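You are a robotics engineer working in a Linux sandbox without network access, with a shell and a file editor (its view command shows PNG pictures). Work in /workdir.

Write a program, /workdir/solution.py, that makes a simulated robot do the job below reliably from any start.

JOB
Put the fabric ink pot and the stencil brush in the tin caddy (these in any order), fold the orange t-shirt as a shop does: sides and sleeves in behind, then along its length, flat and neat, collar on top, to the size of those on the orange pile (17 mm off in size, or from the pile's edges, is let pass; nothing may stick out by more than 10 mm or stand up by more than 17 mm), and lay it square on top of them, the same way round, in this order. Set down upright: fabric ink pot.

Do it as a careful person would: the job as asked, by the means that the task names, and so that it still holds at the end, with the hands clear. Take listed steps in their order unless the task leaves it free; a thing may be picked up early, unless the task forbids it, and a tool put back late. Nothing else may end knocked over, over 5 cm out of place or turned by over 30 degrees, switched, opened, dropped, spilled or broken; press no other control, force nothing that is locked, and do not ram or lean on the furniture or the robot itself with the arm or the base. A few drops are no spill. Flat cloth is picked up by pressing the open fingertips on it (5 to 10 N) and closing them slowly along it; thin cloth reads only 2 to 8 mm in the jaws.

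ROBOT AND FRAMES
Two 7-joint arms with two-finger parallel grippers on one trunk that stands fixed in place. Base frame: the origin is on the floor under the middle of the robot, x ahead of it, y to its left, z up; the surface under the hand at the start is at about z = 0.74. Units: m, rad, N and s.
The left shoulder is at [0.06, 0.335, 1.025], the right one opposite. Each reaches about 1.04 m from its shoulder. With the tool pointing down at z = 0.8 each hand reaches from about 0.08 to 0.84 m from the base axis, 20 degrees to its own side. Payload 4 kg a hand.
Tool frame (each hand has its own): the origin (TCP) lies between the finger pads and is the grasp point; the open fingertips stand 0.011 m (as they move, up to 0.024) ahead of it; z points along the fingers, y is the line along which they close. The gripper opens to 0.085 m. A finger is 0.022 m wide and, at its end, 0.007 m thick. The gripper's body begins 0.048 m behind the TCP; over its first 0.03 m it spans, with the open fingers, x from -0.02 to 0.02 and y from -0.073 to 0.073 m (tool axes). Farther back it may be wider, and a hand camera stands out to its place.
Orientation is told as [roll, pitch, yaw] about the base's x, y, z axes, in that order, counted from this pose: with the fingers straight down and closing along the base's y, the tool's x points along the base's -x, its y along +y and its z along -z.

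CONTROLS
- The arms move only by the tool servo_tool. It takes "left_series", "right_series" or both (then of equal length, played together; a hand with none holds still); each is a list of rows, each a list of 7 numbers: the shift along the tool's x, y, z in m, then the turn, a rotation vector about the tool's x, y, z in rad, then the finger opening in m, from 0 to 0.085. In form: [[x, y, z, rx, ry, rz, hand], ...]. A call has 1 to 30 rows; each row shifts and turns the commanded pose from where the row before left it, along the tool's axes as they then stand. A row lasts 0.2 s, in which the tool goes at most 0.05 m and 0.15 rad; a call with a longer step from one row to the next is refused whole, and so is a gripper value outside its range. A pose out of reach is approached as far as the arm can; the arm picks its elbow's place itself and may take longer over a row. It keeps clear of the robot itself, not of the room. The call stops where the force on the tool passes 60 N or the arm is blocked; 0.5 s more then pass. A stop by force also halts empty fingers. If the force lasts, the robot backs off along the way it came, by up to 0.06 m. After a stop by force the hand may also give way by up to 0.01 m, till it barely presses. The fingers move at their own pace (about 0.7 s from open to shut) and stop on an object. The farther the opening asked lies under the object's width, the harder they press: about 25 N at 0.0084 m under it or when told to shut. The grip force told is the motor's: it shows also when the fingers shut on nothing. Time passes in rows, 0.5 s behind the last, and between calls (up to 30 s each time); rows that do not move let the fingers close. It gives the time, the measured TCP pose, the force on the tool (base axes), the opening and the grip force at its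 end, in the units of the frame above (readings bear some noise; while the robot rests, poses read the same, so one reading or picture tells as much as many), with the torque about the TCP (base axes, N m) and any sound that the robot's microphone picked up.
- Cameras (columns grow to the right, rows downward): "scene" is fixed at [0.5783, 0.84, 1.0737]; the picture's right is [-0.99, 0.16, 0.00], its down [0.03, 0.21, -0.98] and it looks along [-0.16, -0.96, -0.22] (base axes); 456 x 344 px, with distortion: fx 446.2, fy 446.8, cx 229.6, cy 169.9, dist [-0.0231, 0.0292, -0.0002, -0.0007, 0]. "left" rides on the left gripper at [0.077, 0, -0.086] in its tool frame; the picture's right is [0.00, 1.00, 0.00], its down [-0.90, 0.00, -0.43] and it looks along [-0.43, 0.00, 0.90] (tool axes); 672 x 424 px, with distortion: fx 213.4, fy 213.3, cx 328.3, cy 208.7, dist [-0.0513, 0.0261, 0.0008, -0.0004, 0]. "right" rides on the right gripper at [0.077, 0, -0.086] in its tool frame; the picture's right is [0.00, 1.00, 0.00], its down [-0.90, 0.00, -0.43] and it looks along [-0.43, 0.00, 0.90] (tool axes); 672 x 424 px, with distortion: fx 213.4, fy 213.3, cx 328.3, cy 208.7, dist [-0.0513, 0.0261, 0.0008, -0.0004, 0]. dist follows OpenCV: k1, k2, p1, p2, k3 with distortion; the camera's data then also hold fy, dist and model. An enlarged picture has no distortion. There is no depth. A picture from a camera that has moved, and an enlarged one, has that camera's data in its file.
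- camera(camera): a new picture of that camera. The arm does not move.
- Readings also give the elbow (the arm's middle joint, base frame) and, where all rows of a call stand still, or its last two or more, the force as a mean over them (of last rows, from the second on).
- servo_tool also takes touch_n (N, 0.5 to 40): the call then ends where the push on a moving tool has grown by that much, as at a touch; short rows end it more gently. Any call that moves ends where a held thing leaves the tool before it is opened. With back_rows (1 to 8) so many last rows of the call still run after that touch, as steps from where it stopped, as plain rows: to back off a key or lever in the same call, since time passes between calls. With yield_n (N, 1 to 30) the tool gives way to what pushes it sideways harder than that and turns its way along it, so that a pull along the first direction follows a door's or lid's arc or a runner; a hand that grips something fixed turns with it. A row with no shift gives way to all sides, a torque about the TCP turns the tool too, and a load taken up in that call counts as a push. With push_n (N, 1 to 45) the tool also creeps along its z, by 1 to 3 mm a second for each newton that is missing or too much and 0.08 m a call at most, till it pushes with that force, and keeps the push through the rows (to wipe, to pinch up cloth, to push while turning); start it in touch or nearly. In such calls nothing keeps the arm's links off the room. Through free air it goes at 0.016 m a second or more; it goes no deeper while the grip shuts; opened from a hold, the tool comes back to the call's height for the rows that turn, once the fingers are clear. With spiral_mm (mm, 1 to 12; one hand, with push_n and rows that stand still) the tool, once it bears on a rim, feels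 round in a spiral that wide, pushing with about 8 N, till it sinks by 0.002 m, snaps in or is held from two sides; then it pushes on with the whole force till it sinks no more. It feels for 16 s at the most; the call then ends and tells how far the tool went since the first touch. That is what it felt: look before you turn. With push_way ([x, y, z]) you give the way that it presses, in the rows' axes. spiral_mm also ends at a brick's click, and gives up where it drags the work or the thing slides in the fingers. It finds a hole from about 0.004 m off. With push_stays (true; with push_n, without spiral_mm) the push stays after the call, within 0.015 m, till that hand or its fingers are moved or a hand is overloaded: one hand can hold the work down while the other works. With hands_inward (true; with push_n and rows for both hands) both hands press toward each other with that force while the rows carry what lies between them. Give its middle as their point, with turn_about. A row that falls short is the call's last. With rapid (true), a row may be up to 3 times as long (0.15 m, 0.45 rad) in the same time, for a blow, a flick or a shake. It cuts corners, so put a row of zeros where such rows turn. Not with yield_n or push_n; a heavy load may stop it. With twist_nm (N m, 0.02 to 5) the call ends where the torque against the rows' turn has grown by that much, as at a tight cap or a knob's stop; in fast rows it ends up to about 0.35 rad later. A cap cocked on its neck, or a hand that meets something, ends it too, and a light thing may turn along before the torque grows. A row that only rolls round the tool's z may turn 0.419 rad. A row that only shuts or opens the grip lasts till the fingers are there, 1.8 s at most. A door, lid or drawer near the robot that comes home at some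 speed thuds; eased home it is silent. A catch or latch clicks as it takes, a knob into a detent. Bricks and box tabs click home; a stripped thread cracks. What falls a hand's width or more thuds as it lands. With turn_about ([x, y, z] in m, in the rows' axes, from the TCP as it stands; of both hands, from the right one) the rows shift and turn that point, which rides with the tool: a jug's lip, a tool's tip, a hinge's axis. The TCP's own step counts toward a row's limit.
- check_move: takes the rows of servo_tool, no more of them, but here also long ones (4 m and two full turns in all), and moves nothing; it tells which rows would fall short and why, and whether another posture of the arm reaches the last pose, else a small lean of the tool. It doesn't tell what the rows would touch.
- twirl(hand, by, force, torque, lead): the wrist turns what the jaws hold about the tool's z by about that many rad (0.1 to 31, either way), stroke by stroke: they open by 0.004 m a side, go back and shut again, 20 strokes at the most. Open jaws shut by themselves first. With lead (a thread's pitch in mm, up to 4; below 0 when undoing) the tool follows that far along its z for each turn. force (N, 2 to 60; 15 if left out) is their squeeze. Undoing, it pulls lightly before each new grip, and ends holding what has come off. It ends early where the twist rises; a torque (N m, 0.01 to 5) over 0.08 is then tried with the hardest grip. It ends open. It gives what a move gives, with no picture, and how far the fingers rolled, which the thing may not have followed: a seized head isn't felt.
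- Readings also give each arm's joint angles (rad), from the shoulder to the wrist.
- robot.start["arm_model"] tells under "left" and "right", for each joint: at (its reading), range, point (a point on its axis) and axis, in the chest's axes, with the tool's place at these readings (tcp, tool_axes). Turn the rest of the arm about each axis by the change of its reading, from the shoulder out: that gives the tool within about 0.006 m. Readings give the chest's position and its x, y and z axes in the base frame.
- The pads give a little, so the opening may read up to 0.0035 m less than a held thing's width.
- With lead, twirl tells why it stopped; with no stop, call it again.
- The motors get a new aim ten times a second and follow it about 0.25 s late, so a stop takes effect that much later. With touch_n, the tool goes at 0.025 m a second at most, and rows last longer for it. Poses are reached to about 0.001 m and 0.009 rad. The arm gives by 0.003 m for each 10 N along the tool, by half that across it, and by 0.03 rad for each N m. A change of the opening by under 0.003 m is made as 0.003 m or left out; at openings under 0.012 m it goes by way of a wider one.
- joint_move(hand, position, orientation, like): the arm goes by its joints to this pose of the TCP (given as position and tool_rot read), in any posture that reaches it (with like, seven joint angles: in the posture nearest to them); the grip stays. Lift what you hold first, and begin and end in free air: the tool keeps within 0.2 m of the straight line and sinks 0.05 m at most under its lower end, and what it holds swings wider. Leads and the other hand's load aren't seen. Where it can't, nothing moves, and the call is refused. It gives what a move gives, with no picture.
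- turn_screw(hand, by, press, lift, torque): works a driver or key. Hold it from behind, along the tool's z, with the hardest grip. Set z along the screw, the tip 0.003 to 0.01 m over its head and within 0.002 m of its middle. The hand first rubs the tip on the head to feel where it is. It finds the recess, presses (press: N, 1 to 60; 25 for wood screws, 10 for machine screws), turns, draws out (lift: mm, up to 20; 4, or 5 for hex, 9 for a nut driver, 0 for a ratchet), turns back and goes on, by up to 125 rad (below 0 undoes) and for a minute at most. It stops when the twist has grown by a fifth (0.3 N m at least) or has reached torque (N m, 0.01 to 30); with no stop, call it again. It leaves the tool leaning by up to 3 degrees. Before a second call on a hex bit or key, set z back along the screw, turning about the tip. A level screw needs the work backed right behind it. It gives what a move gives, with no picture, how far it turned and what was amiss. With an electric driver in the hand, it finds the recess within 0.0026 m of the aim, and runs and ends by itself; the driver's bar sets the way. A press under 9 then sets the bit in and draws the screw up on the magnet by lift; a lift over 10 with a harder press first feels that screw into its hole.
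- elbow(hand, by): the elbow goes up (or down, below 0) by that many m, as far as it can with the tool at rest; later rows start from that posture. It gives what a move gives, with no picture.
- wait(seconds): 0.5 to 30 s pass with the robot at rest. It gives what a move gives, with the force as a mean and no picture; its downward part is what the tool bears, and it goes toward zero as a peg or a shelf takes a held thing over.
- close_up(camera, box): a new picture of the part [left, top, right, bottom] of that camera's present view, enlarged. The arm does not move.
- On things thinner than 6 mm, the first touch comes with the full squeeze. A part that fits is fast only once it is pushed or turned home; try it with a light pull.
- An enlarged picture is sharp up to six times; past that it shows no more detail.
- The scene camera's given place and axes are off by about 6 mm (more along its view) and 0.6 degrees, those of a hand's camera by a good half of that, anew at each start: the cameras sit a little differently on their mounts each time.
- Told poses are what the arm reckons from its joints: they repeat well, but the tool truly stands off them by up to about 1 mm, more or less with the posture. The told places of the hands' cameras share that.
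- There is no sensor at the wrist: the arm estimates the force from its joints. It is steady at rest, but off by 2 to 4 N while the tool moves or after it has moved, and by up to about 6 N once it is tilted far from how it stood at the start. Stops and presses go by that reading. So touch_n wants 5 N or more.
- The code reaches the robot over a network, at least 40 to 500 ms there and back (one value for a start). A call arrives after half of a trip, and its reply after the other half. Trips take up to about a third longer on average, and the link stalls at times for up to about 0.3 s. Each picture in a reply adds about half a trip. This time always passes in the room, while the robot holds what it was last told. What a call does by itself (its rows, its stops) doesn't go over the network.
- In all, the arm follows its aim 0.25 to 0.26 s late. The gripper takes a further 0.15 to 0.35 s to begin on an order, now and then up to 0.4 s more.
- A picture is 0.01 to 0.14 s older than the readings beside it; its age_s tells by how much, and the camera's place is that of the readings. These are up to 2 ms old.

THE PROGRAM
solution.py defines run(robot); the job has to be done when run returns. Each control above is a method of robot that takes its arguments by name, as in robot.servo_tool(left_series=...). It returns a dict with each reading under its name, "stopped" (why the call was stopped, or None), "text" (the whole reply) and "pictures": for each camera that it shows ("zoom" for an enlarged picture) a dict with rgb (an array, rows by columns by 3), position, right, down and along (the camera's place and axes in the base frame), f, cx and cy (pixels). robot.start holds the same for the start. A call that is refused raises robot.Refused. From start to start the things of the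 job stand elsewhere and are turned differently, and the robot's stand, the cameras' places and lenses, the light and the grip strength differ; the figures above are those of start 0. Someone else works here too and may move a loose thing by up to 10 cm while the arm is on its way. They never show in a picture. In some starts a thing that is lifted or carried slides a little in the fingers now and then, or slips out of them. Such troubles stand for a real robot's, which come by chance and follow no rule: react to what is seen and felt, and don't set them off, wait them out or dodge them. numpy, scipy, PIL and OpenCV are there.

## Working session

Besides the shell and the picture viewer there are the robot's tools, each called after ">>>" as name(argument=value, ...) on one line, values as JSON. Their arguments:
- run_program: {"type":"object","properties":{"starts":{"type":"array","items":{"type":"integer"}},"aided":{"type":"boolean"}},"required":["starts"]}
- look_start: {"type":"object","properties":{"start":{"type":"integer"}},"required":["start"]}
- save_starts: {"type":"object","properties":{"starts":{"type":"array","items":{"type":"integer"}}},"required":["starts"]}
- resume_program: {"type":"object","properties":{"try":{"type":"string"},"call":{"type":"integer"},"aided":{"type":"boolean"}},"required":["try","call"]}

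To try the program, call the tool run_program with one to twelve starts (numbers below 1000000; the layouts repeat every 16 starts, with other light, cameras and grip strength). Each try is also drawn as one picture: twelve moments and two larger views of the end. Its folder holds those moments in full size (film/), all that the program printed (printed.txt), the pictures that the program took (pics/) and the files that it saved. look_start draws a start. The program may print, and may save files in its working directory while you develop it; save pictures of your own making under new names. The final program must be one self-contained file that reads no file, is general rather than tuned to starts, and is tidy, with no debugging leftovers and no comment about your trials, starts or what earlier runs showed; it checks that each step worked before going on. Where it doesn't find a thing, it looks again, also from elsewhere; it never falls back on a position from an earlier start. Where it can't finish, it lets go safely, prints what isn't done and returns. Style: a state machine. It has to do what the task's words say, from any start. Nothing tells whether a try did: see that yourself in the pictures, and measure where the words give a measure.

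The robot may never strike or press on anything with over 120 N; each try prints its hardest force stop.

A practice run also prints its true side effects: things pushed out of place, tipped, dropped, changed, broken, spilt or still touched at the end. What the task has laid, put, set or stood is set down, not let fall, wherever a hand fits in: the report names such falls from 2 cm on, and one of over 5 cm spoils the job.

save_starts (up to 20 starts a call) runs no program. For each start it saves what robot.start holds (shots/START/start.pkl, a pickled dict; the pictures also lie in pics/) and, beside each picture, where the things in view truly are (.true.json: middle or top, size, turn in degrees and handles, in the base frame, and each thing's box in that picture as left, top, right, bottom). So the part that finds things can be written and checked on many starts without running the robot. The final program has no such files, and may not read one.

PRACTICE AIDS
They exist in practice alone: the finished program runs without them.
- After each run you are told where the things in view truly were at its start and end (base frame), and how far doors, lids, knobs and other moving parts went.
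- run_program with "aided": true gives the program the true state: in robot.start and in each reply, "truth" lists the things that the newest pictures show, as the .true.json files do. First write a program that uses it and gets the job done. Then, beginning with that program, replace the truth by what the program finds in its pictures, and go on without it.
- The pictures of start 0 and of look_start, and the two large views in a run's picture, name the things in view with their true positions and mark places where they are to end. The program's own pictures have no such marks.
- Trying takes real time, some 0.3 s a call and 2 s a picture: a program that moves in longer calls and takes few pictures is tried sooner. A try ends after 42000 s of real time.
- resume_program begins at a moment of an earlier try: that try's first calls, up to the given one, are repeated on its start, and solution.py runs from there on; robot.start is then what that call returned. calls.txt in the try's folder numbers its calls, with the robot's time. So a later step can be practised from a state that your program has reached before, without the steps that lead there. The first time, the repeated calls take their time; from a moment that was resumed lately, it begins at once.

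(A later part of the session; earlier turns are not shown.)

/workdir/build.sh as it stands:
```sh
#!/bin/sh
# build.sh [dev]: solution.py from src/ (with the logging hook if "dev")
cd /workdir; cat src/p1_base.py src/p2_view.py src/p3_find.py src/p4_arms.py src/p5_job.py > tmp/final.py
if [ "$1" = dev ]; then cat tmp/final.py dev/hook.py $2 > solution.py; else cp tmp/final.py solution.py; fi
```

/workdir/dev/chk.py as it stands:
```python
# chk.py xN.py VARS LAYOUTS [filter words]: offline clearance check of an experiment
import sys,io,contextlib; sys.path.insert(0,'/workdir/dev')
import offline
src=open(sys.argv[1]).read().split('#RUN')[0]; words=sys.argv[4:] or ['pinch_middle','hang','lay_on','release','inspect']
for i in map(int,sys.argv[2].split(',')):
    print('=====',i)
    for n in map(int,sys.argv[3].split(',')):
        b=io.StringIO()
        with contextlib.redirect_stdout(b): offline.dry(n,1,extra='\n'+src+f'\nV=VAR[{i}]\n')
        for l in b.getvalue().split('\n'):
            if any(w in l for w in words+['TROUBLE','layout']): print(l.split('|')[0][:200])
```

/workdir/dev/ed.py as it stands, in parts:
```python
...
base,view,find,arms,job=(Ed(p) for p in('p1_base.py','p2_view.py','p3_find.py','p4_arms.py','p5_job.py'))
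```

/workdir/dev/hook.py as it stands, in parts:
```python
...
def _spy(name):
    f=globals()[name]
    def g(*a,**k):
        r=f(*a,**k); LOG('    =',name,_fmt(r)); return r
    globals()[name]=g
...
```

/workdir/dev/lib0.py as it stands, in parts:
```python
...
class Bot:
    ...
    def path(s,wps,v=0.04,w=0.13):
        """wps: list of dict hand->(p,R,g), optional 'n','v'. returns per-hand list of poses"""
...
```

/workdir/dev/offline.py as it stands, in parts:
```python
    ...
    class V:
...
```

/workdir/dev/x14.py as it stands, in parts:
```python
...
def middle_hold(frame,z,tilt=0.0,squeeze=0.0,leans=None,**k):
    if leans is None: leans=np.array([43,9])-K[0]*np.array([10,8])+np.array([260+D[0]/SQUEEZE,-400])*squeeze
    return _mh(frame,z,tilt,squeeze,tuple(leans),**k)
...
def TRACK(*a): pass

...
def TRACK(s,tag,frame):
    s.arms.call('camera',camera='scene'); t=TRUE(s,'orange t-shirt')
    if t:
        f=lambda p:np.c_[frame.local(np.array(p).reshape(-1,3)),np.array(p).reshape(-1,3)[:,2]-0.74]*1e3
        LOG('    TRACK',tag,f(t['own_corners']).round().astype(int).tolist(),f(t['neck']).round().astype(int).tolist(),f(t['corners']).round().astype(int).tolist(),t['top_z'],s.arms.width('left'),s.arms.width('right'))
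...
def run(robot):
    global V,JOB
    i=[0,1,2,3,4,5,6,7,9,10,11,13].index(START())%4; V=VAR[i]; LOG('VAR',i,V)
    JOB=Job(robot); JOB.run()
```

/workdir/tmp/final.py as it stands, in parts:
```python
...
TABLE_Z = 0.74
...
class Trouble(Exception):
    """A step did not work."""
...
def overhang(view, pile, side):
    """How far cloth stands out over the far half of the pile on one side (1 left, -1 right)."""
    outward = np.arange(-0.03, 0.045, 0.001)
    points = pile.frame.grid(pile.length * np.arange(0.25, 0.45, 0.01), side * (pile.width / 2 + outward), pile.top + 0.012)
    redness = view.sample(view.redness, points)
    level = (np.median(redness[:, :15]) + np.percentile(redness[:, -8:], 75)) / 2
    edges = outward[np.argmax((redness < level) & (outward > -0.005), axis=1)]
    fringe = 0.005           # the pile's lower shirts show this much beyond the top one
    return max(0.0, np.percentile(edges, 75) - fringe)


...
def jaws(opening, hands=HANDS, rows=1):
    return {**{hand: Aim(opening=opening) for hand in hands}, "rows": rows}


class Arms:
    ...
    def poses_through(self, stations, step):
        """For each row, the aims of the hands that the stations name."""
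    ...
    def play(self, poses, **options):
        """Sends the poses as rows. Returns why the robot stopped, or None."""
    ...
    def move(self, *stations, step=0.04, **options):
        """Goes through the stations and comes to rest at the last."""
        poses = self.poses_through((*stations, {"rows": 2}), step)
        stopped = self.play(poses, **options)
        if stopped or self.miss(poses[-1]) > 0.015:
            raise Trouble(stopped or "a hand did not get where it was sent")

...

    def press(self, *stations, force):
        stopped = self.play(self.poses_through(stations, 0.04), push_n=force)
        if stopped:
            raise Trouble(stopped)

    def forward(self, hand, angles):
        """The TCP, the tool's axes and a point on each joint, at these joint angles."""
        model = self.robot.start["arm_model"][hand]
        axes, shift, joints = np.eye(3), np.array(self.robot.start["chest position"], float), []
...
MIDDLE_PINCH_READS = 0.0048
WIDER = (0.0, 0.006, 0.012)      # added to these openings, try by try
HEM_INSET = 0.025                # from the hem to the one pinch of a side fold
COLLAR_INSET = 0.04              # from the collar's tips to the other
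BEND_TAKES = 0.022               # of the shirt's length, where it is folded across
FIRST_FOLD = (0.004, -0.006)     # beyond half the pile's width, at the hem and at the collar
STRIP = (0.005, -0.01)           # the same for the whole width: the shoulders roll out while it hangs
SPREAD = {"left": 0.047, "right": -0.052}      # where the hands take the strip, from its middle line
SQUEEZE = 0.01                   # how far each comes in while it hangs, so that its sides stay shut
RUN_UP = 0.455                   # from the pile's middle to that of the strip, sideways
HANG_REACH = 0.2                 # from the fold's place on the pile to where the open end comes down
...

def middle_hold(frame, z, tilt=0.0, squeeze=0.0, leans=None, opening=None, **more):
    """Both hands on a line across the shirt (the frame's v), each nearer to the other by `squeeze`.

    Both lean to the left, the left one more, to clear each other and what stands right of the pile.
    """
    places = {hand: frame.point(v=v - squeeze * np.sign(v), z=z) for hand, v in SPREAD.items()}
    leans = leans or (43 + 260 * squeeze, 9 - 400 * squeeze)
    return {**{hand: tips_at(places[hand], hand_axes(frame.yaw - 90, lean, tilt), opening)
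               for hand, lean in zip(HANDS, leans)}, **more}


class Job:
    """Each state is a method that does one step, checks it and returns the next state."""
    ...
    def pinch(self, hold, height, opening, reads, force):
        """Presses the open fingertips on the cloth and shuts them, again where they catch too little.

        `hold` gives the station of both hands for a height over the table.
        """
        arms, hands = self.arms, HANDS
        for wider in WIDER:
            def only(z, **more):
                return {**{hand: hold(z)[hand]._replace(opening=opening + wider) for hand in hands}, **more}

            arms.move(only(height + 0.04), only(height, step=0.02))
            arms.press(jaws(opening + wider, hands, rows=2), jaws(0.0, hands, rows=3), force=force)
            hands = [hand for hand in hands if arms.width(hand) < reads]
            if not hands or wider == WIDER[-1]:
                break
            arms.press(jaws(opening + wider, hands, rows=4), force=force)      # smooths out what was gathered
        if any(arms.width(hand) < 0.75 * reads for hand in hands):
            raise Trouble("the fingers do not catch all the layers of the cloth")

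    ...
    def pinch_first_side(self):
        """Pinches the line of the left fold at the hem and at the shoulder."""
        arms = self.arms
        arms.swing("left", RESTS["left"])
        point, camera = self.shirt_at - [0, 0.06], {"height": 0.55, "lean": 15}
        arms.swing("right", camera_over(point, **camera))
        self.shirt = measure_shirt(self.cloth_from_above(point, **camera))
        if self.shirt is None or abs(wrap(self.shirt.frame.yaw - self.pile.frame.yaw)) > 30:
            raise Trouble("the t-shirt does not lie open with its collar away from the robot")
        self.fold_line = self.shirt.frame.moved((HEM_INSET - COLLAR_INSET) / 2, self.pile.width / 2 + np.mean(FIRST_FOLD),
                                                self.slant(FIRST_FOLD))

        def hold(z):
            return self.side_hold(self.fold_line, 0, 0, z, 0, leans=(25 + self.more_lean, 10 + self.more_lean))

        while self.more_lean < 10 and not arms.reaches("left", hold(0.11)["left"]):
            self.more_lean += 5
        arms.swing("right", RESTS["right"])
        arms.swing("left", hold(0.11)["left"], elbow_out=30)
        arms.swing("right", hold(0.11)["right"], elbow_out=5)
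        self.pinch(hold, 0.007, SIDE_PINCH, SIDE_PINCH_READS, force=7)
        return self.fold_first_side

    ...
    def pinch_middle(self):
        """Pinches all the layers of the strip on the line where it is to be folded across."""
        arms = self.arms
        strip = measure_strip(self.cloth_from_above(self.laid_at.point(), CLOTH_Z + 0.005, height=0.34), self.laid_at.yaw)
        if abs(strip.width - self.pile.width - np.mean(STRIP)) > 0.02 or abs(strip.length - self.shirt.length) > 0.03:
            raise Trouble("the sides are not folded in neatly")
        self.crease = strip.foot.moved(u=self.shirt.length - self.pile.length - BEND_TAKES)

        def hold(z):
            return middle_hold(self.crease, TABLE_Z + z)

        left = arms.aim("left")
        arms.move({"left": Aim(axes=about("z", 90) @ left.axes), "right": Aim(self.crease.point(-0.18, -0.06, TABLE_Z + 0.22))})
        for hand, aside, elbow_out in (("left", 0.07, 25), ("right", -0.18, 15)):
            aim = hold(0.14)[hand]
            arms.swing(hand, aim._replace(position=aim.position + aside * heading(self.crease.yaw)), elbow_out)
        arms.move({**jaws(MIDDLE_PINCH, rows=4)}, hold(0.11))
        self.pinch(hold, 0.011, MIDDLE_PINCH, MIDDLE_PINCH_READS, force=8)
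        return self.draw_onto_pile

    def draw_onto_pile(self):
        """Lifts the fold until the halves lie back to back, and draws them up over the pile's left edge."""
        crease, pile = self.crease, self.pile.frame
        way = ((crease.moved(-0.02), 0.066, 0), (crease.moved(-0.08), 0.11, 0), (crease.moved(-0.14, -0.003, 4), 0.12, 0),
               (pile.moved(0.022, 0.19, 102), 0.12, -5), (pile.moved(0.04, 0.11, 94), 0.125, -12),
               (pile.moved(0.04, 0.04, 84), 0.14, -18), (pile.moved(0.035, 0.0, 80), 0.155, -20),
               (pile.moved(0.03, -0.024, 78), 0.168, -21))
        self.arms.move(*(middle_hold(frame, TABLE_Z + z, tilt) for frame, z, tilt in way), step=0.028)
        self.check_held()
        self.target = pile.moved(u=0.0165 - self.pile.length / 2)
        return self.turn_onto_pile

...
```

View /workdir/tmp/m.png

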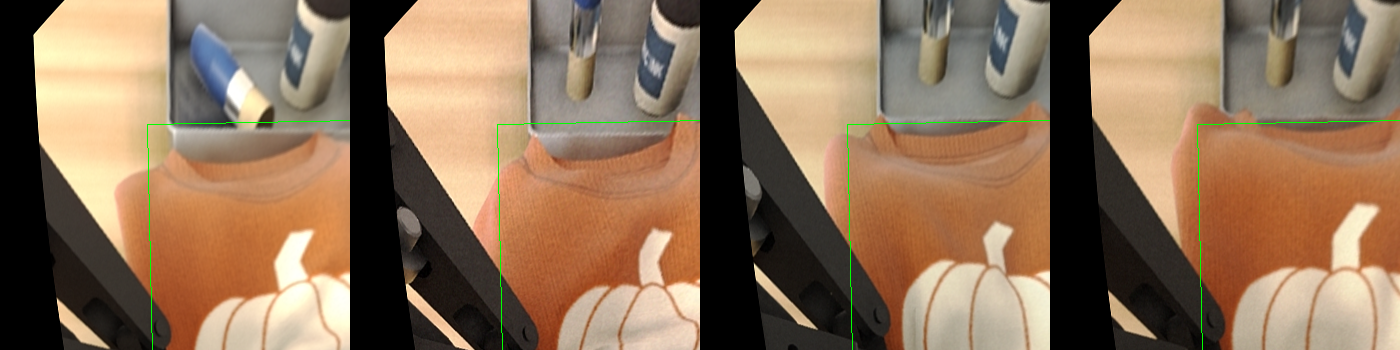

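```bash
cd /workdir; python3 dev/trk2.py 026 | cut -c1-170 | awk 'NR%3!=2' ; cat dev/wid.py; cat dev/ed.py
```

```text
026_start9 ('hop', 0.037, -0.045, 0.0) strip ['0.4245x0.1800'] [(4.5, 4.5), (4.5, 2.9), (8.3, 4.8)] held [] o []
    inspect  neck   87  10 L  95 R  -96 tipL -35 tipR  17 hem 106 -15 | W 191 far  11   8 near -12   0 u   0  -4 top 0.830
026_start6 ('hop', 0.037, -0.045, 0.0) strip ['0.4375x0.1825'] [(3.6, 3.6), (4.4, 4.0), (6.8, 6.8)] held [] o []
    inspect  neck  111  -1 L 123 R  -89 tipL  12 tipR  45 hem  99 -35 | W 212 far  27   3 near -12   0 u   5  20 top 0.826
026_start5 ('hop', 0.037, -0.045, 0.0) strip ['0.4370x0.1806'] [(4.0, 4.4), (4.0, 4.0), (6.0, 6.4)] held [] o []
    inspect  neck  110   9 L 106 R -108 tipL -16 tipR  15 hem  89 -71 | W 215 far  20  -5 near  -4   5 u   5   8 top 0.818
026_start11 ('hop', 0.037, -0.045, 0.0) strip ['0.4355x0.1831'] [(4.8, 3.6), (4.0, 5.6), (6.8, 6.8)] held [] o []
    inspect  neck  110  -2 L  98 R  -87 tipL -26 tipR  54 hem  74 -43 | W 186 far   0   3 near  -7   4 u  10  10 top 0.820
026_start0 ('hop', 0.047, -0.052, 0.01) strip ['0.4373x0.1812'] [(4.0, 5.8), (4.7, 4.0), (6.8, 7.6)] held [] o []
    inspect  neck  105  -2 L  99 R  -97 tipL -18 tipR  38 hem  84 -56 | W 196 far   1  -6 near  -3   2 u   9   0 top 0.817
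026_start1 ('hop', 0.047, -0.052, 0.01) strip ['0.4317x0.1810'] [(4.8, 4.8), (4.4, 4.1), (6.1, 8.5)] held [] o []
    inspect  neck   98 -15 L  99 R  -87 tipL -17 tipR  57 hem  51 -48 | W 186 far -11  -9 near  -3   4 u   7  -2 top 0.813
026_start13 ('hop', 0.047, -0.052, 0.01) strip ['0.4337x0.1806'] [(5.5, 5.5), (4.3, 5.1), (5.9, 7.4)] held [] o []
    inspect  neck  104  -8 L  98 R  -80 tipL  -5 tipR  53 hem  71 -43 | W 179 far  -5   4 near -14   1 u   5   1 top 0.818
026_start2 ('hop', 0.047, -0.052, 0.01) strip ['0.4387x0.1801'] [(5.3, 3.6), (4.8, 4.4), (6.8, 8.8)] held [] o []
    inspect  neck  102 -12 L  88 R  -96 tipL -11 tipR  53 hem  54 -46 | W 184 far -19 -14 near  -6  12 u   9  -8 top 0.821
026_start3 ('tent', 0.037, -0.045, 0.0) strip ['0.4353x0.1817'] [(4.8, 4.5), (4.5, 4.8), (7.7, 7.7)] held [] o []
    inspect  neck  105  -1 L  86 R  -98 tipL -19 tipR  39 hem  84 -55 | W 184 far -10  -6 near -14   4 u   8   4 top 0.817
026_start10 ('tent', 0.037, -0.045, 0.0) strip ['0.4396x0.1855'] [(2.9, 4.3), (4.3, 4.0), (5.6, 7.2)] held [] o []
    inspect  neck   99 -20 L  97 R  -89 tipL   6 tipR  45 hem  43 -67 | W 187 far -17 -15 near -10   9 u  14  -7 top 0.824
026_start4 ('tent', 0.037, -0.045, 0.0) strip ['0.4377x0.1748'] [(4.0, 3.5), (5.3, 4.8), (7.3, 9.7)] held [] o []
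    inspect  neck  114  -9 L 115 R  -86 tipL  -7 tipR  54 hem  52 -69 | W 202 far  11  -1 near  -9  10 u  14   2 top 0.820
026_start7 ('tent', 0.037, -0.045, 0.0) strip ['0.4352x0.1774'] [(3.6, 5.2), (3.9, 4.7), (8.1, 7.5)] held [] o []
    inspect  neck  113  24 L  85 R -118 tipL -32 tipR   0 hem  73 -46 | W 204 far  14   0 near  -9   5 u  -1  15 top 0.819
# wid.py RUN: jaw widths and tip positions through the middle pinch and the carry
import sys,glob,re,numpy as np
for d in sorted(glob.glob(f'runs/{sys.argv[1]}_start*'),key=lambda d:(re.findall(r'VAR \d+ (.*)',open(d+'/log.txt').read()) or [''])[0]):
    L=open(d+'/log.txt').read()
    if 'STATE release' not in L: continue
    S=L[L.index('STATE pinch_middle'):L.index('STATE release')]
    rows={h:[(np.array(p.split(),float),float(w)) for p,w in re.findall(r'\n +'+h+r' \[(.*?)\] F .*? w (\S+)',S)] for h in 'lr'}
    o=[]
    for h in 'lr':
        i=next(k for k,(p,w) in enumerate(rows[h]) if w<0.012)
        o.append(h+' '+str(np.round((rows[h][i][0]-rows[h][i-1][0])*1e3,1))+' '+' '.join('%.1f'%(w*1e3) for p,w in rows[h][i:] if w<0.012))
    print(d[-7:],(re.findall(r'VAR \d+ (.*)',L) or [''])[0],' | '.join(o))
class Ed:
    def __init__(s,p): s.p='/workdir/src/'+p; s.s=open(s.p).read()
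    def __call__(s,a,b):
        assert s.s.count(a)==1,(a,s.s.count(a)); s.s=s.s.replace(a,b); open(s.p,'w').write(s.s); return s
base,view,find,arms,job=(Ed(p) for p in('p1_base.py','p2_view.py','p3_find.py','p4_arms.py','p5_job.py'))
```

```bash
cd /workdir; python3 - <<'EOF'
import sys; sys.path.insert(0,'dev')
from ed import *
arms('''    def press(self, *stations, force):
        stopped = self.play(self.poses_through(stations, 0.04), push_n=force)
        if stopped:
            raise Trouble(stopped)
''','''    def press(self, *stations, force):
        """Works the jaws while the hands press. Cloth that gives way in them ends the call; they then go on."""
        stopped = self.play(self.poses_through(stations, 0.04), push_n=force)
        if stopped and "left the tool" in stopped:
            stopped = self.play(self.poses_through([{**stations[-1], "rows": 3}], 0.04), push_n=force)
        if stopped:
            raise Trouble(stopped)
''')
job("jaws(0.0, hands, rows=3), force=force)","jaws(0.0, hands, rows=round(opening / CLOSING)), force=force)")
job("WIDER = (0.0, 0.006, 0.012)      # added to these openings, try by try\n","WIDER = (0.0, 0.006, 0.012)      # added to these openings, try by try\nCLOSING = 0.008                  # by how much the jaws close in a row; faster, the lower layers stay behind\n")
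job("MIDDLE_PINCH_READS, force=8)","MIDDLE_PINCH_READS, force=10)")
job.s=job.s.replace("SIDE_PINCH_READS, force=7)","SIDE_PINCH_READS, force=8)")
job("BEND_TAKES = 0.022 ","BEND_TAKES = 0.025 ")
job("FIRST_FOLD = (0.004, -0.006)","FIRST_FOLD = (0.005, -0.008)")
job("STRIP = (0.005, -0.01)           #","STRIP = (0.008, -0.016)          #")
job('SPREAD = {"left": 0.047, "right": -0.052} ','SPREAD = {"left": 0.049, "right": -0.05} ')
job('''def middle_hold(frame, z, tilt=0.0, squeeze=0.0, leans=None, opening=None, **more):''','''def middle_hold(frame, z, tilt=0.0, squeeze=0.0, upright=0.0, leans=None, opening=None, **more):''')
job('''    leans = leans or (43 + 260 * squeeze, 9 - 400 * squeeze)''','''    leans = leans or (43 - upright + TOE_IN * squeeze, 9 - upright - 400 * squeeze)''')
job("RUN_UP = 0.455 ","TOE_IN = 260\nRUN_UP = 0.455 ")
job("return middle_hold(self.crease, TABLE_Z + z)","return middle_hold(self.crease, TABLE_Z + z, upright=7)")
job('''        self.arms.move(*(middle_hold(frame, TABLE_Z + z, tilt) for frame, z, tilt in way), step=0.028)''',
'''        self.arms.move(*(middle_hold(frame, TABLE_Z + z, tilt, upright=7 - index) for index, (frame, z, tilt) in enumerate(way)),
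                       step=0.028)''')
find("np.arange(0.25, 0.45, 0.01)","np.arange(0.2, 0.45, 0.01)")
find("np.percentile(edges, 75) - fringe","np.percentile(edges, 85) - fringe")
EOF
cat > dev/x15.py <<'EOF'

VAR=[('a',260),('b',1400)]; V=VAR[0]
_pm=Job.pinch_middle
def _p(s):
    global TOE_IN
    TOE_IN=V[1]; return _pm(s)
_p.__name__='pinch_middle'; Job.pinch_middle=_p
#RUN
_spy('overhang')
_dr=Job.draw_onto_pile
def _d(s): TRACK(s,'pinched',s.crease); return _dr(s)
_d.__name__='draw_onto_pile'; Job.draw_onto_pile=_d
EOF
sed -n '/^def TRACK(s,tag/,$p' dev/x14.py | sed 's/index(START())%4/index(START())%2/' >> dev/x15.py
./build.sh; python3 dev/chk.py dev/x15.py 1 0,5,13 draw turn_onto square release inspect pinch_middle; ./build.sh dev dev/x15.py
```

```text
===== 1
  draw_onto_pile t=208 arm=0.158 
  turn_onto_pile t=214 rq6=0.125 step=0.420 
  release        t=217 rq6=0.125 
layout 0 t=227 ['r90/15', 'r51/15']
  draw_onto_pile t=207 arm=0.141 
  turn_onto_pile t=213 arm=0.151 rq6=0.122 step=0.400 
  release        t=216 rq6=0.122 
layout 5 t=225 ['r90/15', 'r47/15']
  draw_onto_pile t=239 arm=0.157 
  turn_onto_pile t=245 step=0.386 
layout 13 t=258 ['r90/15', 'l-17/15', 'r-25/15']
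```

```bash
cd /workdir; ls; cat dev/x15.py; wc -l src/*; ls runs | tail -5
```

```text
build.sh
dev
pics
runs
shots
solution.py
src
start0
tmp

VAR=[('a',260),('b',1400)]; V=VAR[0]
_pm=Job.pinch_middle
def _p(s):
    global TOE_IN
    TOE_IN=V[1]; return _pm(s)
_p.__name__='pinch_middle'; Job.pinch_middle=_p
#RUN
_spy('overhang')
_dr=Job.draw_onto_pile
def _d(s): TRACK(s,'pinched',s.crease); return _dr(s)
_d.__name__='draw_onto_pile'; Job.draw_onto_pile=_d
def TRACK(s,tag,frame):
    s.arms.call('camera',camera='scene'); t=TRUE(s,'orange t-shirt')
    if t:
        f=lambda p:np.c_[frame.local(np.array(p).reshape(-1,3)),np.array(p).reshape(-1,3)[:,2]-0.74]*1e3
        LOG('    TRACK',tag,f(t['own_corners']).round().astype(int).tolist(),f(t['neck']).round().astype(int).tolist(),f(t['corners']).round().astype(int).tolist(),t['top_z'],s.arms.width('left'),s.arms.width('right'))
_sq=Job.square_up
def _s(s):
    LOG('    HELD',s.arms.width('left'),s.arms.width('right'),'yaw',s.target.yaw-s.pile.frame.yaw)
    return _sq(s)
_s.__name__='square_up'; Job.square_up=_s
_lk=Arms.look
def _look(a,hand):
    v=_lk(a,hand)
    if _ST[0]=='square_up' and hand=='left': SHIRT(JOB,f'lay{JOB.layings}')
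    return v
Arms.look=_look
def run(robot):
    global V,JOB
    i=[0,1,2,3,4,5,6,7,9,10,11,13].index(START())%2; V=VAR[i]; LOG('VAR',i,V)
    JOB=Job(robot); JOB.run()
   85 src/p1_base.py
  187 src/p2_view.py
  232 src/p3_find.py
  169 src/p4_arms.py
  492 src/p5_job.py
 1165 total
030_start4
030_start5
030_start6
030_start7
030_start9
```

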